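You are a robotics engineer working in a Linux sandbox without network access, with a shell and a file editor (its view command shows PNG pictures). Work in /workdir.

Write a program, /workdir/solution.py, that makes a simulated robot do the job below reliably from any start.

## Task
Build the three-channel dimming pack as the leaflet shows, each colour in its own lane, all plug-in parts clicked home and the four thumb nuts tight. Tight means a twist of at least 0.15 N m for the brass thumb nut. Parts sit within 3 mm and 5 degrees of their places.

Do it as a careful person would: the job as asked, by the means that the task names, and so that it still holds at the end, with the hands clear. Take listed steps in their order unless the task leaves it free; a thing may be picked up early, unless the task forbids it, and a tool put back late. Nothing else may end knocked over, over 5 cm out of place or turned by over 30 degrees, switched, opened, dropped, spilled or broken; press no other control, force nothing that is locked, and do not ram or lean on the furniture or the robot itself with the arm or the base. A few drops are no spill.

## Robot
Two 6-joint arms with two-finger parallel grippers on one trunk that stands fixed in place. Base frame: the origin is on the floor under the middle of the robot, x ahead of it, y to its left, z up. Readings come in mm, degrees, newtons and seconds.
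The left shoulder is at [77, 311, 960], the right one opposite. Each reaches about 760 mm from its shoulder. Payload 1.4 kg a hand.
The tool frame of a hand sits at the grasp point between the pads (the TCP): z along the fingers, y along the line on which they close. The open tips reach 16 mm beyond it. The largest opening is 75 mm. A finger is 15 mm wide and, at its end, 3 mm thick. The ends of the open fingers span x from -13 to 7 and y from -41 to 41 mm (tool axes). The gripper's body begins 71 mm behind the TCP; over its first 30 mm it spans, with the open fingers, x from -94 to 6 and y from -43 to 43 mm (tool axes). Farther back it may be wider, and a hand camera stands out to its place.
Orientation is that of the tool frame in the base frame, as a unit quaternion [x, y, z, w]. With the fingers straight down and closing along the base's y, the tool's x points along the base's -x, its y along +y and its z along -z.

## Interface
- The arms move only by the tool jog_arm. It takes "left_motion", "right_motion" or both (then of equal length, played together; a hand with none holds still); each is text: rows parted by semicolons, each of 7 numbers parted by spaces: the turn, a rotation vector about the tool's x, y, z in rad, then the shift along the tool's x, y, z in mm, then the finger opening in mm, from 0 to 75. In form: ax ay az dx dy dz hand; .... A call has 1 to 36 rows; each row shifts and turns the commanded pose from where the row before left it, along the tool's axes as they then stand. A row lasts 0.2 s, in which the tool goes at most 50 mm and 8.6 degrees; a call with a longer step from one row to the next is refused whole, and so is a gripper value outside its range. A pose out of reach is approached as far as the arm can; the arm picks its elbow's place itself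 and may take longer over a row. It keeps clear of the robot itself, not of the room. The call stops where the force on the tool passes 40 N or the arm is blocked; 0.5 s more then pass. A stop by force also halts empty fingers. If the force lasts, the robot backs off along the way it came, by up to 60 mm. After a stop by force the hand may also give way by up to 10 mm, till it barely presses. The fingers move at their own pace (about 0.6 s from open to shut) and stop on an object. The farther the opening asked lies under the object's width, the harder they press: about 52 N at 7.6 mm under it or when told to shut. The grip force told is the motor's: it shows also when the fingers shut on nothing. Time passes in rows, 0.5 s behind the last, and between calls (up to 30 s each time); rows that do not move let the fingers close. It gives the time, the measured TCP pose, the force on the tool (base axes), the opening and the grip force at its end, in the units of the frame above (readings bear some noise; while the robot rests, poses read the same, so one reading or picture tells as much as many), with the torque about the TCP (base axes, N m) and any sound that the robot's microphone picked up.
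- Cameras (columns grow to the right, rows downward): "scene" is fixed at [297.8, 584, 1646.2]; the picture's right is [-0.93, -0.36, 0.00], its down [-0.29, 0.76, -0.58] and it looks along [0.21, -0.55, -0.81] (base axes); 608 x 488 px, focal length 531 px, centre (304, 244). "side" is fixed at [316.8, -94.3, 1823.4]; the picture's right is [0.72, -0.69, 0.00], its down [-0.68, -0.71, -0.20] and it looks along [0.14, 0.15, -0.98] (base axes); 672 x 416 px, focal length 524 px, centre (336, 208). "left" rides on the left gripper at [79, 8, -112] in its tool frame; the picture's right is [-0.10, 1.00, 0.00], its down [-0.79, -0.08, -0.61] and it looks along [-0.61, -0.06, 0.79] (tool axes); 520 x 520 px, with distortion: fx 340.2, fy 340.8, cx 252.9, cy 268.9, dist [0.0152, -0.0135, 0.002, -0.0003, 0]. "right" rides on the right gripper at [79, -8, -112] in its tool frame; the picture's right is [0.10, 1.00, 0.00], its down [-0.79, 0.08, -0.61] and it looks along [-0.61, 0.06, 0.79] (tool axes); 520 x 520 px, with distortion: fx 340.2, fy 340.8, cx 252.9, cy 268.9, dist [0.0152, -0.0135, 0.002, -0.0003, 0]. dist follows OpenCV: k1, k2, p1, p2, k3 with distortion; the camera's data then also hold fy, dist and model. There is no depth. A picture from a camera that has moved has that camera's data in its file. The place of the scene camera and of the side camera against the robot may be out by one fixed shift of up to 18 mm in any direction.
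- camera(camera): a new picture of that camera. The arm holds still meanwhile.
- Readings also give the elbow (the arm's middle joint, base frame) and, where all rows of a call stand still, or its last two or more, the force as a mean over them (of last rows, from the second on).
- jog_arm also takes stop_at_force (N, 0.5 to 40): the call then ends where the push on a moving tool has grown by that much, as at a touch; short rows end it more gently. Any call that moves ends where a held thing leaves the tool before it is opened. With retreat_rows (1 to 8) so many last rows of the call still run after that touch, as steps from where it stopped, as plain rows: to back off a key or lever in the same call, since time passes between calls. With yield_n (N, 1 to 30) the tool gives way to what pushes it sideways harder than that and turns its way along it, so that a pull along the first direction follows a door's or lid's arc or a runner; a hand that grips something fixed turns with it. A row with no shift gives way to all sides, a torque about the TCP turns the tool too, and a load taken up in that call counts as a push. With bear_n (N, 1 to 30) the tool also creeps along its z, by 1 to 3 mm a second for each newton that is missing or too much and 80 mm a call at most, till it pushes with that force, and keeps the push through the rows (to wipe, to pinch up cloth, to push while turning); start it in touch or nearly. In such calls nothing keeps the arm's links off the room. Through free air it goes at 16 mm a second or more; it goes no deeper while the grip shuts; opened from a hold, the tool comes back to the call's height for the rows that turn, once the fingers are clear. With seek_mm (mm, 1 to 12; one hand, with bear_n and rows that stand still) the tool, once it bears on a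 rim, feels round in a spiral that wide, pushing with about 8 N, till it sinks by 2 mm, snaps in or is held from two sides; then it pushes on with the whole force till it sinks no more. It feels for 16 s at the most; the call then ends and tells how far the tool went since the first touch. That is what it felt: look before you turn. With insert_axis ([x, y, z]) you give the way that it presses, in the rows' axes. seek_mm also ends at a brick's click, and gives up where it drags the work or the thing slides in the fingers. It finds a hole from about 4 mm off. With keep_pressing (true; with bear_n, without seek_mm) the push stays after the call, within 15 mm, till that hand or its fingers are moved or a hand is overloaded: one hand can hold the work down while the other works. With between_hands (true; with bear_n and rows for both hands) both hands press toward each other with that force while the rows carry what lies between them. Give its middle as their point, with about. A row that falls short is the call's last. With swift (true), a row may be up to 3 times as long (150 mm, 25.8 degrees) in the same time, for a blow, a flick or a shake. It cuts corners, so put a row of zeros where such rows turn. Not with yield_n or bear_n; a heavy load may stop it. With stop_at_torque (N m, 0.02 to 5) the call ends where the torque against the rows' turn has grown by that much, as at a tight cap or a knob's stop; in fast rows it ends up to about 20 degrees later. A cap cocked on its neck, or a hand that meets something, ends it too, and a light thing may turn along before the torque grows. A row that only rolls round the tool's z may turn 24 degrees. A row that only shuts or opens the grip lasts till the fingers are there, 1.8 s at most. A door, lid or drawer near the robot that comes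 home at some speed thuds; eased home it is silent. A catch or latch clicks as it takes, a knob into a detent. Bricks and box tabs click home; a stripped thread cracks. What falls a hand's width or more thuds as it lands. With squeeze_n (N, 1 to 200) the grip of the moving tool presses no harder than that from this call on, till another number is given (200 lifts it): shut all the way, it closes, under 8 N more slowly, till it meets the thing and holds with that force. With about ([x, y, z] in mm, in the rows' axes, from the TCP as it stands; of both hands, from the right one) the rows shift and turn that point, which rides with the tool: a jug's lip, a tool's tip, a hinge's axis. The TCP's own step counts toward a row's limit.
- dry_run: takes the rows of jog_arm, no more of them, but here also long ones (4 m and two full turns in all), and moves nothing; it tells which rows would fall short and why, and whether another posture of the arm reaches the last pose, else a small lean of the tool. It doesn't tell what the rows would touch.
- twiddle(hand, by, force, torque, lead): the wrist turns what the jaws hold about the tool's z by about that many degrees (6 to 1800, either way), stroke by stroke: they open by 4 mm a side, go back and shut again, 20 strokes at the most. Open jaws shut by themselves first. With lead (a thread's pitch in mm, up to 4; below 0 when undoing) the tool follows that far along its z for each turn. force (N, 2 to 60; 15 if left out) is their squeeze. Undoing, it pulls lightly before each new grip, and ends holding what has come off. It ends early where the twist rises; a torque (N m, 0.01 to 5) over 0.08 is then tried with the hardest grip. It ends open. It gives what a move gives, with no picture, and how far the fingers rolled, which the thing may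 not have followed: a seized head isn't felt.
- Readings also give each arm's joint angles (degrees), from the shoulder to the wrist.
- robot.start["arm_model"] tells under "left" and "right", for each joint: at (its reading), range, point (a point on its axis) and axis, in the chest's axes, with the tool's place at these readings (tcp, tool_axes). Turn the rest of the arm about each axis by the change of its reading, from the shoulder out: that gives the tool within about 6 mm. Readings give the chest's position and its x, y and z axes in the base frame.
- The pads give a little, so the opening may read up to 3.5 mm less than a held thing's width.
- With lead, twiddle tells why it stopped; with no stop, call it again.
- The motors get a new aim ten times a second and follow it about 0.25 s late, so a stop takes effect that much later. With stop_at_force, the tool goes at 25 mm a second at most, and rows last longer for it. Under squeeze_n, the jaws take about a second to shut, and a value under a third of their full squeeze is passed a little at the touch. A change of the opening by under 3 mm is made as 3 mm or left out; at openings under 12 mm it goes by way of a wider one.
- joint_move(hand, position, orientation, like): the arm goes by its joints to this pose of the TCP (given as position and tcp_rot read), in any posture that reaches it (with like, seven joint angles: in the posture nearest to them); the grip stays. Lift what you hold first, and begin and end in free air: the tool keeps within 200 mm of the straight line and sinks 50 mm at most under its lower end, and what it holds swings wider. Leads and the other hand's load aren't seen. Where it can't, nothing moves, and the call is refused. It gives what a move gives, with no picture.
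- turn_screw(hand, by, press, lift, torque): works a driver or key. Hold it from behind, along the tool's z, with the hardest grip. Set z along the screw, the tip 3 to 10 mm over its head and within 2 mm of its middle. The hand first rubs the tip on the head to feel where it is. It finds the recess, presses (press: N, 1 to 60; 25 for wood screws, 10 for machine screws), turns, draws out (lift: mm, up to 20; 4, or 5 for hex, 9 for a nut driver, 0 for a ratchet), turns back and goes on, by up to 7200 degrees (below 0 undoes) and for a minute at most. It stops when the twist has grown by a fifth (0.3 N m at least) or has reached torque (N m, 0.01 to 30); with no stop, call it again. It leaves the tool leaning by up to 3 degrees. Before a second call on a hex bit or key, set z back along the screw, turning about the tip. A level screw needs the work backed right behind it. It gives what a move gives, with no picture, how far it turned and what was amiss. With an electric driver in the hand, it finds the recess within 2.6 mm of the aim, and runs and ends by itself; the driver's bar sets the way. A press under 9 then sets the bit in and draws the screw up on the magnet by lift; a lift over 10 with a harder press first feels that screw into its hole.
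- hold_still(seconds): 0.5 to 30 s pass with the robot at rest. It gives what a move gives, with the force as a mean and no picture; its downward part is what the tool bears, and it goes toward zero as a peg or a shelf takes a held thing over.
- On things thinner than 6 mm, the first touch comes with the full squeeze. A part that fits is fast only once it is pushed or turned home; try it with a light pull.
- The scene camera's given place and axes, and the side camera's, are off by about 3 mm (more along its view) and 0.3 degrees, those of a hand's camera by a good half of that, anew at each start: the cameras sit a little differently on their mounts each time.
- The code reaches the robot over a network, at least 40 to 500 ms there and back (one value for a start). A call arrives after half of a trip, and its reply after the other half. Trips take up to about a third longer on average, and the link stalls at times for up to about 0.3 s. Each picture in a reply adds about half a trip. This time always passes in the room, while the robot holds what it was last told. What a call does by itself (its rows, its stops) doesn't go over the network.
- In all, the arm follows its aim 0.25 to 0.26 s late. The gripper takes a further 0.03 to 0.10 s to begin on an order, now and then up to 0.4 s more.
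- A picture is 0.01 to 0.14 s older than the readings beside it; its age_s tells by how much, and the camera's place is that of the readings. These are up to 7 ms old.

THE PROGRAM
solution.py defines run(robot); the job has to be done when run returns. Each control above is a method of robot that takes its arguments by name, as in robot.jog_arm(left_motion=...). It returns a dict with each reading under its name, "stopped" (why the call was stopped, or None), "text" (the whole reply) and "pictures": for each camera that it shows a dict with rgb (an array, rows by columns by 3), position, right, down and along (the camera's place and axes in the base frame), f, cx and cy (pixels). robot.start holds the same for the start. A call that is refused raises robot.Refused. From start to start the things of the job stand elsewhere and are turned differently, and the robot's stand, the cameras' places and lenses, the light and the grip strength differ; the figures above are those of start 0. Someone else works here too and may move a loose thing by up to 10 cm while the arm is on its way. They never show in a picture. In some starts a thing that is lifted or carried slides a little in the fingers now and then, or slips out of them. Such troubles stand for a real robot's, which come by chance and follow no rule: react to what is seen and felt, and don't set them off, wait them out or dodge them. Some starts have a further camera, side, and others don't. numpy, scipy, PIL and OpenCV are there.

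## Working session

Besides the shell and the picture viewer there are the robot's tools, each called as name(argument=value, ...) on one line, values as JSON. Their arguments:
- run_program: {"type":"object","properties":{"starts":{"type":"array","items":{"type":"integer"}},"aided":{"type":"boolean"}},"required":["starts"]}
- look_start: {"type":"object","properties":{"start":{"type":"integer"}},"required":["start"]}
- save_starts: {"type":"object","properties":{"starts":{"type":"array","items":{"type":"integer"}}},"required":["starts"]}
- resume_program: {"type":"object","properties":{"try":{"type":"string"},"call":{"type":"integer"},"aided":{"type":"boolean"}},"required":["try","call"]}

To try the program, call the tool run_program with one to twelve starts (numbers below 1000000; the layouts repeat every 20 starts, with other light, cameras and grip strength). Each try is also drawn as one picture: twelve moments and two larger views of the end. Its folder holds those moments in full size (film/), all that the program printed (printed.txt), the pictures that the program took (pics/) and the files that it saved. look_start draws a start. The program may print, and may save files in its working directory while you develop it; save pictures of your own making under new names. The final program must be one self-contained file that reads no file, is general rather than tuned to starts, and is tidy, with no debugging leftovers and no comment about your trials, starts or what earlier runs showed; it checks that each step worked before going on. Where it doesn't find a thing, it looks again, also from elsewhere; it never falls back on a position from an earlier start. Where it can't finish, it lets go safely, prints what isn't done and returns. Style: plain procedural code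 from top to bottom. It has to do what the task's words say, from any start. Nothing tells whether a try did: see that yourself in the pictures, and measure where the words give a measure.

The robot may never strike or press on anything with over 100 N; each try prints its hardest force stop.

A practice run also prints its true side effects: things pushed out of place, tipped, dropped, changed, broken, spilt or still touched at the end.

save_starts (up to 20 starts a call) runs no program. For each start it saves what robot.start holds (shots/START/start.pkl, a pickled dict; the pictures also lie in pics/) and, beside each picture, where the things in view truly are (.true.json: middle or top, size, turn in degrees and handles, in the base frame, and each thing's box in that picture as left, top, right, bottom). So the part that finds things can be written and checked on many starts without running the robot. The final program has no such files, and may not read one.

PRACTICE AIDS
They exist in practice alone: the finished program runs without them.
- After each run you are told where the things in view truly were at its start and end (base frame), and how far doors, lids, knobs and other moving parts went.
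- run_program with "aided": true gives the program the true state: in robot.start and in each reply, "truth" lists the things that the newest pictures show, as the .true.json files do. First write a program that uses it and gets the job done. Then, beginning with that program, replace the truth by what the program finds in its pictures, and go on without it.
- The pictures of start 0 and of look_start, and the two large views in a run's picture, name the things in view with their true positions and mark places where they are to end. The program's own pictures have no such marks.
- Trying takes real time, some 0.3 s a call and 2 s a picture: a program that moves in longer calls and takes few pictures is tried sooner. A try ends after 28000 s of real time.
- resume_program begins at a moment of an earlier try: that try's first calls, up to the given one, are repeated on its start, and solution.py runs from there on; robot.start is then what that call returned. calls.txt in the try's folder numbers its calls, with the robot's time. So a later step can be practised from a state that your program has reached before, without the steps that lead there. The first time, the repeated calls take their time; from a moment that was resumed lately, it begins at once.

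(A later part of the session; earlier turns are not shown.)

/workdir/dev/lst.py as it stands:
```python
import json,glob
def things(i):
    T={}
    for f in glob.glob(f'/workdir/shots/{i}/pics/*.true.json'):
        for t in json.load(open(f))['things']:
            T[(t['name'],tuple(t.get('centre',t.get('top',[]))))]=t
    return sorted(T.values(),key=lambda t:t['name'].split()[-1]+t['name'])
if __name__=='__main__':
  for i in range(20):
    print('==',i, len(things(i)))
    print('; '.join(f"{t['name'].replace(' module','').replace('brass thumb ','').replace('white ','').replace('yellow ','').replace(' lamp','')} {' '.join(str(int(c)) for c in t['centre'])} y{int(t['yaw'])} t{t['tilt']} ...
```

```bash
cd /workdir; cat dev/ck.py dev/show.py dev/env.py; ls runs/038_start84/*.pkl | grep ck | tr '\n' ' '
```

```text
"""Loads the program with a checkpoint's state."""
import sys,pickle,os,re,time,glob
sys.path.insert(0,'/workdir/dev'); import build
exec(compile(re.sub(r'(?m)^ *#D .*\n','',build.source()),'solution','exec'))
np.set_printoptions(precision=2,suppress=True,linewidth=200)
U6=np.array([1,1,1,DEG,DEG,DEG])
def shape_of(part): return PLATE if part['kind']=='plate' else KINDS[part['kind']]['shape']
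def tiltyaw(T): return 't%.0f y%.0f'%(math.asin(np.clip(T[2,0],-1,1))/DEG*-1, math.atan2(-T[0,1],T[1,1])/DEG)
def load(run,call):
    S,D=pickle.load(open(f'/workdir/runs/{run}/ck{call}.pkl','rb')); state.clear(); state.update(S)
    for p in state['parts']+[state[h]['held'] for h in HANDS if state[h].get('held')]: p['shape']=shape_of(p)
def loadview(run,n):
    """A saved view, with the state of that moment."""
    d=pickle.load(open(f'/workdir/runs/{run}/v{n:04d}.pkl','rb')); p=dict(d['p']); p['rgb']=cv2.imdecode(p['rgb'],1); h=d['hand']; x=d['extra']
    state.setdefault(h,{}).update(terms=d['terms'],mount=d['mount'],grey=x['grey'],held=x['held'] and dict(x['held'],shape=shape_of(x['held'])))
    state.update(case=d['case'],parts=[dict(q,shape=shape_of(q)) for q in x['parts']],numbers=x['numbers'])
    v=make_view(p); v.update(hand=h,joints=d['joints'],gap=d['gap']); place_view(v); return v
"""show.py run n[,n..] [scale] [o=overlay l=labels] [x0,y0,x1,y1] [cols]"""
from env import *
run=sys.argv[1]; ns=eval('['+sys.argv[2]+']'); sc=float(sys.argv[3]) if len(sys.argv)>3 else 1.5; mode=sys.argv[4] if len(sys.argv)>4 else ''
box=eval(sys.argv[5]) if len(sys.argv)>5 else (60,40,460,340)
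ims=[]
for n in ns:
    v=scene(run,n); held=state[v['hand']]['held']
    items=[(p['shape'],p['pose']) for p in state['parts']]+([(held['shape'],v['tool']@held['grip'])] if held else [])+([(CASE,state['case'])] if 'c' in mode else [])
    ims.append(overlay(v,items if 'o' in mode else [],sc,box,text=f'{n}',gain=1.6 if 'g' in mode else 1))
    if 'l' in mode: ims.append(cv2.resize(PAL[colour_labels(v)][box[1]:box[3],box[0]:box[2]],None,fx=sc,fy=sc,interpolation=0))
if os.path.exists('/workdir/tmp/a.png'): os.remove('/workdir/tmp/a.png')
grid(ims,int(sys.argv[6]) if len(sys.argv)>6 else min(len(ims),max(1,int(1500/((box[2]-box[0])*sc)))))
import sys,glob,pickle,time,os
sys.path.insert(0,'/workdir/dev')
for _f in sorted(glob.glob('/workdir/src/[0-9]*.py')): exec(compile(open(_f).read(),_f,'exec'))
np.set_printoptions(precision=2,suppress=True,linewidth=200)
MOUNT = {'left': frame([79.05, 7.48, -112.22], rotation([-.49662, -.54671, 1.60173])),
         'right': frame([78.84, -7.73, -112.17], rotation([-.53429, -.48357, 1.4158]))}
def fresh():
    for h in HANDS: state[h]=dict(terms=USUAL_TERMS.copy(),droop=np.zeros(6),gap=75.,mount=MOUNT[h],sightings=[],tips=[],grey=np.array([125.,122,115]))
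    state.update(parts=[],numbers=np.r_[USUAL_TERMS,USUAL_TERMS,np.zeros(3)])
fresh()
exec(open('/workdir/dev/draw.py').read())
from lst import things
U6=np.array([1,1,1,DEG,DEG,DEG])
DATA={0:'010_start0',**{i:f'011_start{i}' for i in (1,2,5,6,8,9,14,16,19)}}
def load_state(run,name='state.pkl'):
    state.update(pickle.load(open(f'/workdir/runs/{run}/{name}','rb')))
def meta(run):
    f=f'/workdir/runs/{run}/meta.pkl'
    if not os.path.exists(f):
        M={}; sw={}
        for g in sorted(glob.glob(f'/workdir/runs/{run}/v*.pkl')):
            d=pickle.load(open(g,'rb')); h=d['hand']; J=d.get('joints')
            if h and J is None:
                J=arm_joints(h,picture_pose(d['p'])@inverse(d['mount'])); J[0]=sw[h]=np.clip(sw.get(h,J[0]),J[0]-BACKLASH,J[0]+BACKLASH)
            M[int(g[-8:-4])]=(d['tag'],J)
        pickle.dump(M,open(f,'wb'))
    return pickle.load(open(f,'rb'))
def load_view(run,n,own=False):
    d=pickle.load(open(f'/workdir/runs/{run}/v{n:04d}.pkl','rb')); p=d['p']; p['rgb']=cv2.imdecode(p['rgb'],1); h=d['hand']
    v=make_view(p,None)
    if h:
        state[h]['mount']=d['mount']
        if own: state[h]['terms']=d['terms']; state['case']=d['case']
        v.update(hand=h,gap=d['gap'],joints=d['joints'] if 'joints' in d else meta(run)[n][1]); place_view(v)
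    v.update(rgb=p['rgb'],tag=d['tag'],n=n,case=d['case'],extra=d.get('extra')); return v
def tags(run): return {n:m[0] for n,m in meta(run).items()}
def views(run,tag): return [load_view(run,n) for n,t in tags(run).items() if t==tag]
def set_grey(run):
    for h in HANDS:
        V=[v for v in views(run,'cal') if v['hand']==h]; P=carry(state['case'],np.c_[np.full(20,-95.),np.linspace(-110,110,20),np.full(20,-10.)])
        state[h]['grey']=np.median(np.vstack([sample(v['image'],project(v,P[in_sight(v,P)])) for v in V if in_sight(v,P).any()]),0)
def recal(run):
    f=f'/workdir/runs/{run}/state3.pkl'
    if os.path.exists(f): state.update(pickle.load(open(f,'rb'))); return
    old=pickle.load(open(f'/workdir/runs/{run}/state2.pkl' if os.path.exists(f'/workdir/runs/{run}/state2.pkl') else f'/workdir/runs/{run}/state.pkl','rb')); fresh(); S={h:[] for h in HANDS}
    for h in HANDS: state[h]['terms']=np.r_[old[h]['terms'],0,0,0]
    for v in views(run,'cal'):
        if not v['hand']: continue
        r=fit_edges([v],CASE,old['case'],spread(4,1),(),(12,5,3),30)
        if r['match']>.55 and r['count']>300:
            c=np.linalg.inv(r['information']+np.linalg.inv(spread(30,10)))+play_spread(v,r['pose'][:3,3])
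            S[v['hand']].append((v['joints'],inverse(v['camera'])@r['pose'],np.linalg.inv(np.linalg.cholesky(c))))
    for h in HANDS: state[h]['sightings']=S[h]
    state['numbers'][42:44]=old['case'][:2,3]
    for k in range(4): recalibrate()
    set_grey(run); pickle.dump({k:v for k,v in state.items() if k not in('robot','reply') and not isinstance(k,tuple)},open(f,'wb'))
def shape_of(part): return PLATE if part['kind']=='plate' else KINDS[part['kind']]['shape']
def scene(run,n):
    """loads a view with the state of that moment"""
    if '_' not in str(run): run=os.path.basename(glob.glob(f'/workdir/runs/{int(run):03d}_*')[0])
    v=load_view(run,n,True); e=v['extra']; h=v['hand']
    state['parts']=[dict(p,shape=shape_of(p)) for p in e['parts']]; state[h]['held']=e['held'] and dict(e['held'],shape=shape_of(e['held']))
    if e['grey'] is not None: state[h]['grey']=e['grey']
    state['doubt']=e['doubt']; state['numbers']=e['numbers']
    return v
PAL=np.array([[0,0,0],[0,0,255],[0,255,0],[255,0,0],[0,255,255],[255,255,255],[0,0,0],[0,0,0],[0,0,0],[80,80,80]],np.uint8)
runs/038_start84/ck100.pkl runs/038_start84/ck1059.pkl runs/038_start84/ck1169.pkl runs/038_start84/ck1209.pkl runs/038_start84/ck1244.pkl runs/038_start84/ck1286.pkl runs/038_start84/ck1325.pkl runs/038_start84/ck1367.pkl runs/038_start84/ck1412.pkl runs/038_start84/ck1417.pkl runs/038_start84/ck179.pkl runs/038_start84/ck218.pkl runs/038_start84/ck255.pkl runs/038_start84/ck28.pkl runs/038_start84/ck318.pkl runs/038_start84/ck354.pkl runs/038_start84/ck392.pkl runs/038_start84/ck4.pkl runs/038_start84/ck464.pkl runs/038_start84/ck525.pkl runs/038_start84/ck53.pkl runs/038_start84/ck595.pkl runs/038_start84/ck670.pkl runs/038_start84/ck705.pkl runs/038_start84/ck793.pkl runs/038_start84/ck829.pkl runs/038_start84/ck970.pkl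 
```

```bash
cd /workdir/dev; python3 show.py 038_start84 214,215,216,217,218,219,223,224 1.0 o "40,20,480,400" 4
```

```text
(no output)
```

View /workdir/tmp/a.png

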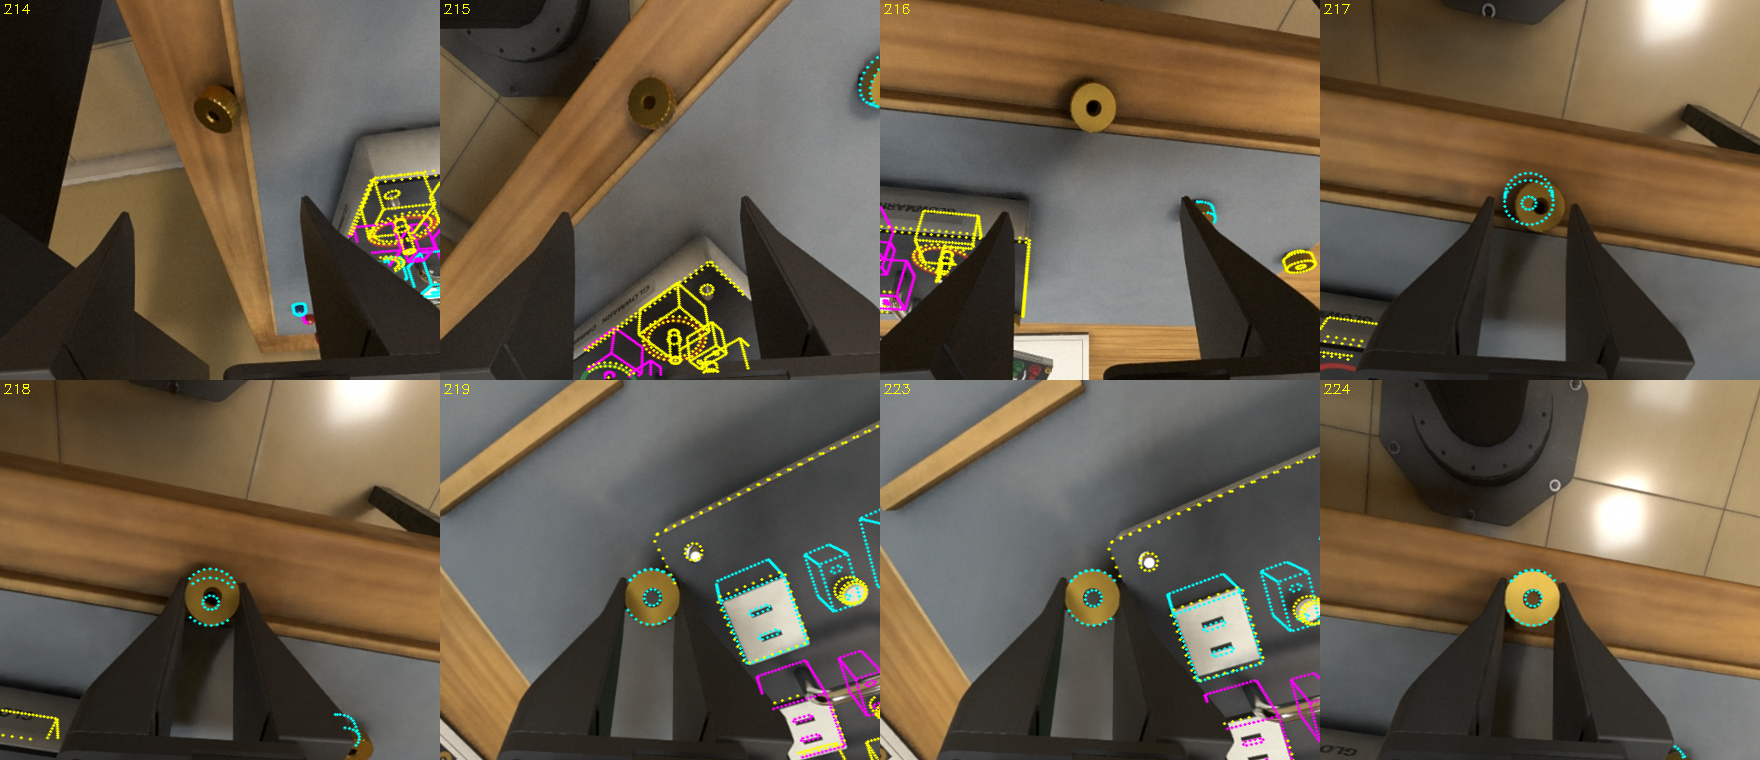

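```bash
cd /workdir; sed -n '/\[8[0-9][0-9] /,/\[1005/p' runs/038_start90/log.txt | grep -v "refit\|line_up\|case match" | cut -c1-200 | tail -40; cat src/65_find.py
```

```text
[801 c519 v136]   examined yellow fuse [-27.8 152.4  -3.3] tilt 90 score 0.93 lead 0.31 marks 0.93 sunk -0.52 3 views
[801 c519 v136] plan yellow fuse [-27.8 152.4  -3.3] tilt 90 score 0.93 lead 0.31 marks 0.93 sunk -0.52 ('left', 24.0, '0.4', 't2 y40', 't-1 y40', False)
[804 c520 v136]     anchor left [ 0.03 -0.31  0.19 -0.13 -0.09  0.01]
[810 c525 v137]     creep [ 0.21  0.21  0.74 -0.12 -0.18 -0.24]
[812 c527 v137]     creep [ 0.25  0.04  0.36 -0.13 -0.17  0.33]
[813 c528 v137]     shut 23.1 for 24.0 50.0
[819 c533 v139]     creep [ 1.06  0.05  0.83 -0.3  -0.03 -0.04]
[823 c536 v139]     anchor left [ 0.01 -0.06  0.17 -0.21 -0.26 -0.11]
[834 c543 v142]   examined yellow fuse [-27.9 291.7  -4.1] tilt 90 score 0.88 lead 0.29 marks 0.93 sunk 1.04 3 views
[834 c543 v142] plan yellow fuse [-27.9 291.7  -4.1] tilt 90 score 0.88 lead 0.29 marks 0.93 sunk 1.04 ('left', 24.0, '0.1', 't-30 y-138', 't54 y40', False)
[836 c544 v142]     anchor left [-0.01 -0.14 -0.05 -0.01 -0.   -0.09]
[846 c550 v143]     creep [-0.82  0.24  0.53  0.1   0.22 -0.29]
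[852 c555 v143]     creep [-0.67  0.46 -0.01 -0.25 -0.06 -0.23]
[854 c556 v143]     shut 23.1 for 24.0 50.2
[863 c561 v145]     creep [ 0.07  0.84 -0.97  0.17  0.17  0.38]
[867 c564 v145]     anchor left [ 0.23  0.05 -0.15  0.1  -0.05  0.24]
[878 c571 v148]   examined yellow fuse [ -1.2 179.6   1.6] tilt 1 score 0.94 lead 0.11 marks 0.98 sunk -0.28 3 views
[878 c571 v148] plan yellow fuse [ -1.2 179.6   1.6] tilt 1 score 0.94 lead 0.11 marks 0.98 sunk -0.28 ('right', 12.0, '0.8', 't0 y-51', 't-0 y89', True)
[884 c573 v148]     anchor right [-0.16  0.23 -0.6   0.28  0.08  0.13]
[891 c578 v149]     creep [ 0.54 -0.64 -0.23  0.34  0.21  0.14]
[897 c583 v149]     creep [ 0.04  0.2  -1.12 -0.25 -0.18 -0.23]
[898 c584 v149]     shut 11.1 for 12.0 50.5
[913 c593 v153]   TOUCH fuse [-3.67 -1.05  7.29 -0.89 -0.19 -0.06] excess 0.5 tool over aim -0.3
[919 c596 v154]   LANDED fuse [ 0.29 -0.64  4.03  0.09 -0.08 -0.31] aim [0. 0.] tips 15.0
[921 c597 v154]     press 12 J2 3.4 
[923 c598 v154]     press 16 J2 4.6 
[923 c599 v154]   !! jog_arm None ['heard: snap']
[925 c599 v154]     press 20 J2 5.7 snap
stops so far: 4
[925 c600 v155]   HOME fuse [ 0.31 -0.64  0.01  0.58  0.53 -0.73]
[930 c603 v155] CK 603 DONE fit_part fuse yellow rss 262 cpu 59
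[935 c605 v155]     anchor left [-0.06  0.11  0.   -0.15 -0.11 -0.03]
[960 c620 v162]   examined yellow fuse [231.9 387.8 -10.6] tilt 91 score 0.28 lead 0.02 marks 0.68 sunk 2.36 7 views
[960 c620 v162] plan yellow fuse [231.9 387.8 -10.6] tilt 91 score 0.28 lead 0.02 marks 0.68 sunk 2.36 None
[960 c620 v162] aside None
[960 c620 v162] TROUBLE no yellow fuse could be taken up
[960 c620 v162] CK 620 trouble
[972 c626 v162]     anchor right [-0.11 -0.13 -0.15  0.22  0.05  0.15]
[980 c631 v163]     anchor left [-0.07  0.42 -0.24 -0.04 -0.01  0.  ]
[1005 c646 v170]   examined yellow fuse [231.5 391.3 -10.7] tilt 91 score 0.31 lead 0.05 marks 0.68 sunk 2.32 7 views
# ---------------------------------------------------------------------------------------------------- recognising parts

HIDDEN = 9
OUTWARD = circle(1, 0, count=16)[:, :2]
LIES = np.array([about(2, yaw * DEG) @ Rotation.align_vectors([UP], [unit(np.array(up, float))])[0].as_matrix()
                 for up in itertools.product((0, 1), (0, 1), (1, 0, -1)) if any(up) for yaw in range(0, 360, 30)])


def colour_labels(view):
    """For each pixel 1 + the index of its colour, 0 for mat and wood, or HIDDEN where the hand is."""
    if 'labels' not in view:
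        red, green, blue = np.moveaxis(view['image'] / np.float32(state[view['hand']]['grey']) + .025, -1, 0)
        warm, cool = np.log(red / green), np.log(blue / green)
        masks = dict(white=(cool > -.38) & (np.abs(warm - .11) < .14) & ((cool - warm < -.2) & (green > .3) | (green > 1.35)),
                     yellow=(cool < np.maximum(-.3 - 1.25 * warm, -.85)) & (warm > -.15), blue=cool > .2,
                     red=warm > .25 - .8 * np.minimum(cool, 0), green=(warm < -.2) & (cool < .08))
        view['labels'] = np.zeros(warm.shape, np.uint8)
        for colour, mask in masks.items():
            mask = cv2.medianBlur(np.uint8(mask), 3)
            for way, size in ((cv2.MORPH_OPEN, 5 if colour == 'white' else 3), (cv2.MORPH_CLOSE, 3)):
                mask = cv2.morphologyEx(mask, way, np.ones((size, size)))
            view['labels'][mask > 0] = 1 + COLOURS.index(colour)
        paint_out(view, view['labels'], [(gripper_shape(round(view['gap']))['solids'], view['tool'])], 3)
    return view['labels']


def paint_out(view, labels, things, margin):
    """Marks the (solids, pose) things, and so many pixels round them, as hidden."""
    for solids, pose in things:
        for points in solids:
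            points = carry(pose, points)
            if ((points - view['camera'][:3, 3]) @ view['camera'][:3, 2]).min() > 5:
                outline = cv2.convexHull(np.clip(project(view, points), -3000, 3000).round().astype(np.int32))
                cv2.fillConvexPoly(labels, outline, HIDDEN)
                cv2.polylines(labels, [outline], True, HIDDEN, 2 * margin + 1)
    return labels


def labels_at(view, labels, points):
    pixels = project(view, points).round().astype(int)
    inside = ((pixels > 1) & (pixels < np.array(labels.shape[::-1]) - 2)).all(-1)
    return np.where(inside, labels[pixels[..., 1] * inside, pixels[..., 0] * inside], HIDDEN)


def outline_map(view, colour, others):
    """Signed distance to the outline of a colour's patches, its slopes, and where something else may hide that outline."""
    labels = paint_out(view, colour_labels(view).copy(), others, 0)
    own = np.uint8(labels == 1 + COLOURS.index(colour))
    hidden = cv2.dilate(np.uint8((labels > 0) & (own == 0)), np.ones((5, 5)))
    hidden[[0, 1, -2, -1]] = hidden[:, [0, 1, -2, -1]] = 1
    for outline in cv2.findContours(own, cv2.RETR_CCOMP, cv2.CHAIN_APPROX_SIMPLE)[0]:
        if cv2.contourArea(outline) < 500:
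            cv2.fillPoly(own, [outline], 1)
    outside, inside = (np.minimum(cv2.distanceTransform(mask, cv2.DIST_L2, 5), 99) for mask in (1 - own, own))
    distance = cv2.GaussianBlur(outside - inside + own - .5, (0, 0), 1)
    return np.dstack([distance, *np.gradient(distance)[::-1], np.float32(hidden)])


def fit_outlines(views, maps, body, poses, prior):
    """Slides many poses of a convex body onto the outlines. Gives poses, each view's shifts and misfits, best first."""
    start, shifts = poses, np.zeros((len(poses), len(views), 3))
    firmness = np.diag(np.r_[np.zeros(6), np.full(3 * len(views), VIEW_SHIFT ** -2 if len(views) > 1 else 1e4)])
    firmness[:6, :6] = np.linalg.inv(prior)
    for stage, blur in enumerate((16, 12, 9, 7, 5, 4, 3, 3, 2.5, 2, 2, 1.5, 1.5, 1.5)):
        moves, errors, seen = [], [], []
        for k, (view, outlines) in enumerate(zip(views, maps)):
            corners = carry(poses, body)
            tips = (project(view, corners) @ OUTWARD.T).argmax(1)
            tips = np.take_along_axis(corners, tips[..., None], 1)
            points = np.concatenate([(tips * share + np.roll(tips, 1, 1) * (1 - share)) for share in (.2, .5, .8)], 1)
            local = carry(inverse(view['camera']), points + shifts[:, k, None])
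            found = sample(outlines, project(view, points + shifts[:, k, None]))
            pull = np.concatenate([found[..., 1:3], -(found[..., 1:3] * local[..., :2]).sum(-1, keepdims=True) / local[..., 2:]], -1)
            pull = pull * view['focal'][0] / local[..., 2:] @ view['camera'][:3, :3].T
            moves.append(np.concatenate([pull, np.cross(points - poses[:, None, :3, 3], pull),
                                         np.kron(np.arange(len(views)) == k, pull)], -1))
            errors.append(found[..., 0])
            seen.append((found[..., 3] < .5) * np.tile(np.linalg.norm(tips - np.roll(tips, 1, 1), axis=-1) + 2, 3))
            seen[-1] /= np.tile(np.linalg.norm(tips - np.roll(tips, 1, 1), axis=-1) + 2, 3).sum(1, keepdims=True)
        moves, errors, seen = (np.concatenate(column, 1) for column in (moves, errors, seen))
        nearness = 1 / (1 + (errors / blur) ** 2)
        misfit = .5 + (seen * (.5 - nearness)).sum(1) / len(views) + .004 * (shifts ** 2).sum(-1).mean(1)
        weighted = np.swapaxes(moves * (40 * seen * nearness ** 2 / blur ** 2)[..., None], 1, 2)
        home = np.hstack([step_between(poses, start), -shifts.reshape(len(poses), -1)])
        damping = np.diag(np.r_[np.zeros(3), np.full(3, 1e4 if stage < 2 else 4), np.zeros(3 * len(views))])
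        steps = np.linalg.solve(weighted @ moves + firmness + damping, (home @ firmness)[..., None] - weighted @ errors[..., None])[..., 0]
        order = np.argsort(misfit)[:None if stage < 5 else 50]
        poses, shifts, start = nudged(poses, steps[:, :6])[order], (shifts + steps[:, 6:].reshape(shifts.shape))[order], start[order]
    return poses, shifts, misfit[order]


def shifted(views, shifts):
    return [dict(view, camera=frame(-shift) @ view['camera'], tool=frame(-shift) @ view['tool']) for view, shift in zip(views, shifts)]


def common_shift(views, point, shifts):
    """The one shift that best stands for the views' own, which count only across their lines of sight."""
    sights = unit(np.array([view['camera'][:3, 3] for view in views]) - point)
    across = np.eye(3) - .97 * sights[:, :, None] * sights[:, None]
    return np.linalg.solve(across.sum(0), (across @ shifts[..., None]).sum(0))[:, 0]


def mark_evidence(views, name, pose, blockers):
    """From -1 to 1: whether the kind's marks show where the pose puts them. 0 where no view faces them."""
    votes, weights = [0.], [.15]
    for view, mark in itertools.product(views, KINDS[name]['marks']):
        spot = carry(pose, [mark])
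        facing = unit(view['camera'][:3, 3] - spot[0]) @ pose[:3, 2] * np.sign(mark[2])
        if facing > .2 and in_sight(view, spot, blockers)[0]:
            face = [0, 0, np.clip(mark[2], -12 if name == 'dimmer' else -99, 12 if name == 'dimmer' else 99)]
            around = face + circle(1, 0, count=12) * np.where(KINDS[name]['round'], 5.5, KINDS[name]['size'] / 2 - 2.5)
            plain = np.median(np.log(sample(view['image'], project(view, carry(pose, around))) + 8), 0)
            near = np.log(sample(view['image'], project(view, carry(pose, mark + circle(.8, 0, count=6)))) + 8)
            votes.append(np.clip((np.abs(near - plain).max() - .42) / .2, -1, 1))
            weights.append(min(facing, .5) ** 2 * 4)
    return float(np.dot(votes, weights) / sum(weights))


def boss_evidence(views, pose, blockers):
    """From -1 to 1: whether a level nut's top is as plain, or as broken by the boss, as the pose has it."""
    face, contrasts = pose[:3, 3] + np.vstack([circle(radius, 4.5, count=24) for radius in (6, 8, 10)]), []
    for view in views:
        seen = in_sight(view, face, blockers)
        if abs(pose[2, 2]) > .93 and seen.mean() > .6:
            shades = np.log(sample(view['image'], project(view, face))[seen].sum(-1) + 20)
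            contrasts.append(np.ptp(np.percentile(shades, (8, 92))))
    return float(np.clip((.29 - min(contrasts, default=.29)) / .12, -1, 1) * np.sign(pose[2, 2]))


def ground_under(point):
    """Height of the mat or the table under a point."""
    local = carry(inverse(state['station']), [point])[0, :2]
    on_mat = ((local > MAT[:, :2].min(0)) & (local < MAT[:, :2].max(0))).all()
    return BOARD_Z - (MAT_DROP if on_mat else TABLE_DROP)


def levelled(name, pose, within=7 * DEG):
    """The pose with a face, or a round body's side, made level; None if it leans more than that."""
    up = pose[2, :3]
    if KINDS[name]['round'] and abs(up[2]) < .7:
        target = unit(up * [1, 1, 0])
    else:
        target = np.sign(up) * (np.arange(3) == np.abs(up).argmax())
    axis = np.cross(target, up)
    return pose @ frame(turn=rotation(unit(axis) * math.asin(np.linalg.norm(axis)))) if up @ target > math.cos(within) else None


def same_lie(name, first, second):
    alike = np.abs((first[:3, :3] * second[:3, :3]).sum(0)) > .94
    return first[:3, 2] @ second[:3, 2] > .94 and (KINDS[name]['round'] or alike.all()) and np.linalg.norm(first[:3, 3] - second[:3, 3]) < 6


def blockers_of(part=None):
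    return [(CASE, state['case'])] + [(other['shape'], other['pose']) for other in state['parts'] if other is not part]


def rising_past(blockers, point):
    """The solids of the blockers that reach about as high as a point, with their poses."""
    return [([points for points in shape['solids'] if carry(pose, points)[:, 2].max() > point[2] - 5], pose)
            for shape, pose in blockers]


def identify(views, colour, point, names):
    """The likeliest part of that colour near the point, as a dict with its kind, pose and score."""
    views = sorted((view for view in views if labels_at(view, colour_labels(view), point) != HIDDEN),
                   key=lambda view: np.linalg.norm(view['camera'][:3, 3] - point))[:6]
    if len(views) < 2:
        return None
    others = [(shape, pose) for shape, pose in blockers_of() if np.linalg.norm(pose[:3, 3] - point) < np.abs(shape['corners']).max() + 80]
    maps = [outline_map(view, colour, rising_past(others, point)) for view in views]
    options = []
    for name in names:
        kept = []
        for pose, shifts, misfit in zip(*fit_outlines(views, maps, KINDS[name]['body'], frame(point, LIES), spread(10, 40))):
            if len(kept) < 8 and not any(same_lie(name, pose, other) for *_, other in kept):
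                kept.append((misfit, name, shifts, pose))
        options += kept
    options.sort(key=lambda option: option[0])
    found = []
    for misfit, name, shifts, pose in [option for option in options if option[0] < options[0][0] + .15][:8]:
        shape, level = KINDS[name]['shape'], levelled(name, pose, 12 * DEG)
        for start, lean in [(pose, 4)] + ([] if level is None else [(level, .3)]):
            fit = fit_edges(shifted(views, shifts), shape, start, spread(1, (lean, lean, 3)), others, (3, 2.5), 6)
            aligned = shifted(views, shifts + fit['shifts'])
            marks = mark_evidence(aligned, name, fit['pose'], others)
            if name == 'nut':
                marks += boss_evidence(aligned, fit['pose'], others)
            placed = frame(common_shift(views, point, shifts + fit['shifts'])) @ fit['pose']
            sunk = ground_under(placed[:3, 3]) - carry(placed, shape['corners'])[:, 2].min()
            resting = lean < 1 and -4 < sunk < 7
            placed = raised(placed, max(.5 * sunk * resting, sunk - 1))
            found.append(dict(kind=name, colour=colour, shape=shape, pose=placed, resting=resting,
                              #D marks=marks, misfit=misfit, match=fit['match'], sunk=sunk,
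                              score=fit['match'] - misfit + .15 * marks + .06 * resting - .02 * max(sunk - 4, 0)))
    found.sort(key=lambda part: -part['score'])
    rivals = [part['score'] for part in found if part['kind'] != found[0]['kind'] or part['pose'][:3, 2] @ found[0]['pose'][:3, 2] < .8]
    return dict(found[0], lead=found[0]['score'] - max(rivals, default=-1))


def strange_spots(views, grid, known, open_floor=True):
    """Points of a grid, with their colours, where the views agree on something that is not known yet. Clearest first."""
    points = grid.reshape(-1, 3)
    votes = np.zeros((HIDDEN + 1, len(points)), np.float32)
    for view in views:
        votes[labels_at(view, paint_out(view, colour_labels(view).copy(), known, 4), points), np.arange(len(points))] += 1
    spots = []
    for index, colour in enumerate(COLOURS):
        share = open_floor * (votes[index + 1] / (votes[:HIDDEN].sum(0) + .7)).reshape(grid.shape[:3])
        share = cv2.GaussianBlur(share, (0, 0), .8).ravel() * bool(missing(colour))
        places, share = points[share > .42], share[share > .42]
        while len(places):
            middle = places[share.argmax()]
            for _ in range(4):
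                near = np.linalg.norm(places - middle, axis=1) < (13 if colour == 'yellow' else 20)
                middle = np.average(places[near], 0, (share[near] - .4) ** 2)
            spots.append((share.max() + near.sum() / 500, colour, middle))
            rest = (np.linalg.norm((places - middle)[:, :2], axis=1) > (17 if colour == 'yellow' else 25)) & (share < share.max())
            places, share = places[rest], share[rest]
    return [spot[1:] for spot in sorted(spots, key=lambda spot: -spot[0])]


def lattice(xs, ys, zs):
    return np.stack(np.meshgrid(np.arange(*xs, 4.), np.arange(*ys, 4.), zs, indexing='ij'), -1)


def spots_on_table(views):
    grid = lattice((-244, 230), (-500, 500), np.array([5, 16, 25, 34]) - TABLE_DROP)
    open_floor = (grid[..., 0] < 132) | (np.abs(grid[..., 1] + 10) > 255) & (grid[..., 1] < 430)
    known = [([block(136, 236, -MAT_DROP, RIM)], state['case'])] + obstacles()[3:]
    return strange_spots(views, carry(state['station'], grid), known, open_floor)


def spots_in_case(views):
    heights = np.array([8, 16]) + RIM + 3 if fitted_at(PLATE_SEAT) else np.array([7, 15, 23, 31, 39])
    grid = carry(state['case'], lattice((-68, 69), (-116, 117), heights))
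    return strange_spots(views, grid, rising_past(blockers_of(), grid[0, 0, 0]))
```

```bash
cd /workdir; grep -B30 -A3 "TROUBLE the lens" runs/038_start95/log.txt | grep -v "refit\|case match" | cut -c1-190; echo; grep -B30 -A40 "TROUBLE the lens" runs/038_start97/log.txt | grep -v "refit\|case match"| cut -c1-190;  grep -B14 -A3 "TROUBLE the right arm" runs/038_start97/log.txt | cut -c1-190
```

```text
[2063 c1262 v321]     creep [ 0.71  0.18 -0.22 -0.27 -0.32  0.15]
[2064 c1263 v321]     shut 15.8 for 17.0 50.9
[2073 c1268 v323]     line_up miss [ 0.38  0.17  0.84 -0.02 -0.13  0.09] off [ 0.56 -1.15 13.1   0.13 -0.03  0.15]
[2075 c1270 v324]     line_up miss [0.4  0.49 0.63 0.01 0.24 0.05] off [-0.74 -0.4   9.5   0.06 -0.17  0.  ]
[2078 c1272 v325]   TOUCH lens [-0.33  2.84  5.8  -0.05 -0.35  0.15] excess -1.0 tool over aim -1.3
[2084 c1275 v326]   LANDED lens [-0.65  0.33  1.14 -0.05  0.35 -0.3 ] aim [0. 0.] tips 0.9
[2086 c1276 v326]     press 12 J2 3.7 
[2088 c1277 v326]     press 16 J2 4.9 
[2090 c1278 v326]     press 20 J2 6.1 
[2092 c1279 v326]     press 24 J2 7.4 
[2094 c1280 v326]     press 28 J2 8.6 
[2097 c1281 v326]     press 32 J2 9.8 
[2100 c1282 v326]     press 37 J2 11.3 
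[2105 c1285 v327]   LANDED lens [-0.49  0.14  1.02  0.1   0.32 -0.05] aim [0. 0.] tips 0.9
[2108 c1286 v327]     press 37 J2 11.3 
[2108 c1287 v327]   !! jog_arm stopped in row 7 (left hand): the force on the tool passed its limit at 44 N (the readings are from after the stop); the commanded pose is now the measured one
[2110 c1287 v327]     press 44 J2 13.6 
[2110 c1288 v327]   !! jog_arm stopped in row 7 (left hand): the force on the tool passed its limit at 46 N (the readings are from after the stop); the commanded pose is now the measured one
[2112 c1288 v327]     press 51 J2 15.8 
[2112 c1288 v327] TROUBLE the lens did not go home
[2112 c1288 v327] CK 1288 trouble
[2114 c1289 v327]     anchor left [ 0.05 -0.62 -0.11  0.23 -0.27 -0.05]
--
[2178 c1328 v335]     line_up miss [ 0.35  0.12  0.62  0.07 -0.31  0.23] off [-0.48  0.11 12.83 -0.07  0.29 -0.05]
[2180 c1330 v336]     line_up miss [-0.67 -0.16  0.72  0.1   0.16  0.02] off [ 0.81  0.47  9.79 -0.   -0.1  -0.05]
[2183 c1332 v337]   TOUCH lens [-0.57  0.66  2.64 -0.64 -0.24 -0.  ] excess -4.2 tool over aim -4.3
[2188 c1335 v338]   LANDED lens [-0.72  0.68  1.2  -0.07 -0.11  0.06] aim [0. 0.] tips 1.4
[2190 c1336 v338]     press 12 J2 3.7 
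[2193 c1337 v338]     press 16 J2 4.9 
[2195 c1338 v338]     press 20 J2 6.2 
[2197 c1339 v338]     press 24 J2 7.4 
[2200 c1340 v338]     press 28 J2 8.6 
[2202 c1341 v338]     press 32 J2 9.8 
[2205 c1342 v338]     press 37 J2 11.3 
[2210 c1345 v339]   LANDED lens [ 1.63  1.67  7.19 -0.11 -0.17  0.21] aim [0. 0.] tips 1.3
[2216 c1348 v340]   LANDED lens [-0.72  0.24  1.23 -0.03 -0.02  0.19] aim [0. 0.] tips 1.3
[2219 c1349 v340]     press 37 J2 11.3 
[2219 c1350 v340]   !! jog_arm stopped in row 7 (left hand): the force on the tool passed its limit at 44 N (the readings are from after the stop); the commanded pose is now the measured one
[2221 c1350 v340]     press 44 J2 13.6 
[2221 c1351 v340]   !! jog_arm stopped in row 7 (left hand): the force on the tool passed its limit at 48 N (the readings are from after the stop); the commanded pose is now the measured one
[2223 c1351 v340]     press 51 J2 15.8 
[2223 c1351 v340] TROUBLE the lens did not go home
[2223 c1351 v340] CK 1351 trouble
[2224 c1352 v340]     anchor left [ 0.16 -0.62 -0.11  0.2  -0.21 -0.2 ]

[2293 c1246 v310]     line_up miss [ 1.48  2.08 -0.56  0.05 -0.18  0.14] off [-1.61 -2.   10.65  0.03  0.28 -0.05]
[2296 c1248 v311]     line_up miss [ 0.77  1.15  0.55 -0.21 -0.   -0.03] off [-1.35 -1.05  9.57  0.19  0.08 -0.04]
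[2299 c1250 v312]     line_up miss [0.97 0.59 0.01 0.01 0.06 0.12] off [-0.24 -0.69 10.98  0.09 -6.28 -0.11]
[2303 c1252 v313]   TOUCH lens [ 1.2   3.97  4.95 -0.08 11.33 -0.08] excess -1.9 tool over aim -2.6
[2309 c1255 v314]   LANDED lens [ 0.1  -0.07  1.28 -0.2  -2.08  0.2 ] aim [0. 0.] tips 1.2
[2312 c1256 v314]     press 12 J2 3.7 
[2314 c1257 v314]     press 16 J2 5.0 
[2317 c1258 v314]     press 20 J2 6.2 
[2319 c1259 v314]     press 24 J2 7.5 
[2322 c1260 v314]     press 28 J2 8.7 
[2325 c1261 v314]     press 32 J2 10.0 
[2328 c1262 v314]     press 36 J2 11.3 
[2334 c1265 v315]   LANDED lens [ 0.98  0.01  1.06 -0.19  0.03 -0.09] aim [0. 0.] tips 0.8
[2337 c1266 v315]     press 36 J2 11.3 
[2337 c1267 v315]   !! jog_arm stopped in row 7 (left hand): the force on the tool passed its limit at 47 N (the readings are from after the stop); the commanded pose is now the measured one
[2340 c1267 v315]     press 43 J2 13.6 
[2340 c1268 v315]   !! jog_arm stopped in row 7 (left hand): the force on the tool passed its limit at 49 N (the readings are from after the stop); the commanded pose is now the measured one
[2342 c1268 v315]     press 51 J2 15.8 
[2342 c1268 v315] TROUBLE the lens did not go home
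[2342 c1268 v315] CK 1268 trouble
[2343 c1269 v315]     anchor left [-0.05 -0.66  0.16 -0.15 -0.2   0.28]
[2354 c1277 v316]     creep [-0.23  1.81 -3.8   0.58 -0.07 -0.04]
[2364 c1284 v316]     anchor left [-0.03  0.29  0.08 -0.04  0.23  0.13]
[2373 c1289 v317]     anchor right [-0.05 -0.37  0.09  0.08  0.03  0.01]
[2384 c1296 v320]   examined green lens [ -96.8 -210.2   -5.6] tilt 0 score 0.92 lead 0.23 marks 0.00 sunk 0.21 3 views
[2384 c1296 v320] plan green lens [ -96.8 -210.2   -5.6] tilt 0 score 0.92 lead 0.23 marks 0.00 sunk 0.21 ('left', 17.0, '0.5', 't0 y44', 't-0 y-11', True)
[2391 c1298 v320]     anchor left [ 0.1   0.06 -0.05  0.11 -0.04  0.08]
[2400 c1303 v321]     creep [-0.33  0.58 -0.51 -0.3  -0.1   0.03]
[2406 c1308 v321]     creep [ 0.31 -0.08 -1.16 -0.1  -0.01  0.29]
[2408 c1309 v321]     shut 15.7 for 17.0 58.1
[2415 c1314 v323]     line_up miss [-0.29 -1.19  0.72  0.01 -0.16 -0.27] off [ 0.4   0.97 12.9   0.2   0.1   0.14]
[2418 c1316 v324]     line_up miss [ 0.57 -0.37  0.78 -0.19 -0.09 -0.14] off [-0.72  0.4   9.12  0.18  0.14  0.19]
[2422 c1318 v325]   TOUCH lens [ 0.81  0.04 -0.51 -0.29 -0.55 -0.4 ] excess -7.3 tool over aim -6.9
[2425 c1320 v325]   !! jog_arm None ['heard: snap']
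[2428 c1321 v326]   HOME lens [ 2.   -0.26 -1.26  0.18 -0.06  0.  ]
[2433 c1324 v326] CK 1324 DONE fit_part lens green rss 262 cpu 91
[2438 c1326 v326]     anchor right [-0.04 -0.13  0.09 -0.03  0.03 -0.05]
[2448 c1333 v329]   examined blue lens [-131.7 -237.3   -5.9] tilt 0 score 0.87 lead 0.20 marks 0.00 sunk 0.83 3 views
[2448 c1333 v329] plan blue lens [-131.7 -237.3   -5.9] tilt 0 score 0.87 lead 0.20 marks 0.00 sunk 0.83 ('right', 17.0, '0.6', 't-4 y34', 't-4 y-23', True)
[2451 c1334 v329]     anchor right [-0.1  -0.15 -0.24  0.41 -0.09  0.06]
[2459 c1340 v330]     creep [ 0.7   0.91  0.65  0.16 -0.06  0.12]
[2465 c1344 v330]     creep [-0.11 -0.58  0.43  0.17 -0.17 -0.09]
[2466 c1345 v330]     shut 16.0 for 17.0 57.9
[1626 c912 v239]     case match 0.91 n 340 [ 0.19 -0.36  0.5   0.2   0.01 -0.29]
[1626 c913 v240]     refit nut [0.28 0.27] match 0.61 n 62 col 0.99 [ 0.36  0.25 -0.99 -2.64  0.11  0.03]
[1626 c913 v240]   nut turns 5.97 [ 0.36  0.25 -0.87]
[1630 c915 v240]     twist [0.03, -0.04, 0.13] J6 38.4
[1632 c916 v240]     end [-1.51 -1.54  0.62] [-0.01, 0.05, 0.14] 23.2
[1637 c919 v240]     twist [0.02, 0.02, 0.13] J6 37.8
[1640 c920 v240]     end [-1.42 -0.94  2.24] [0.05, 0.01, 0.17] 23.2
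[1645 c923 v240]     twist [0.06, -0.02, 0.16] J6 37.8
[1646 c924 v240]     twist [0.0, -0.14, 0.14] J6 34.4
[1648 c925 v240]     twist [0.05, 0.01, 0.19] J6 31.1
[1649 c926 v240]     twist [-0.07, 0.09, 0.26] J6 28.5
[1651 c927 v240]     twist [0.07, -0.19, 0.32] J6 25.8
[1652 c928 v240]     twist [-0.01, 0.01, 0.27] J6 23.2
[1654 c929 v240]     twist [0.13, -0.08, 0.44] J6 21.0
[1659 c932 v240] TROUBLE the right arm fell short of its goal
[1659 c932 v240] CK 932 trouble
[1664 c936 v240]     anchor right [ 0.11  0.03  0.14 -0.32 -0.1   0.07]
[1670 c939 v240]     anchor left [ 0.08 -0.07  0.05 -0.04 -0.03  0.01]
```

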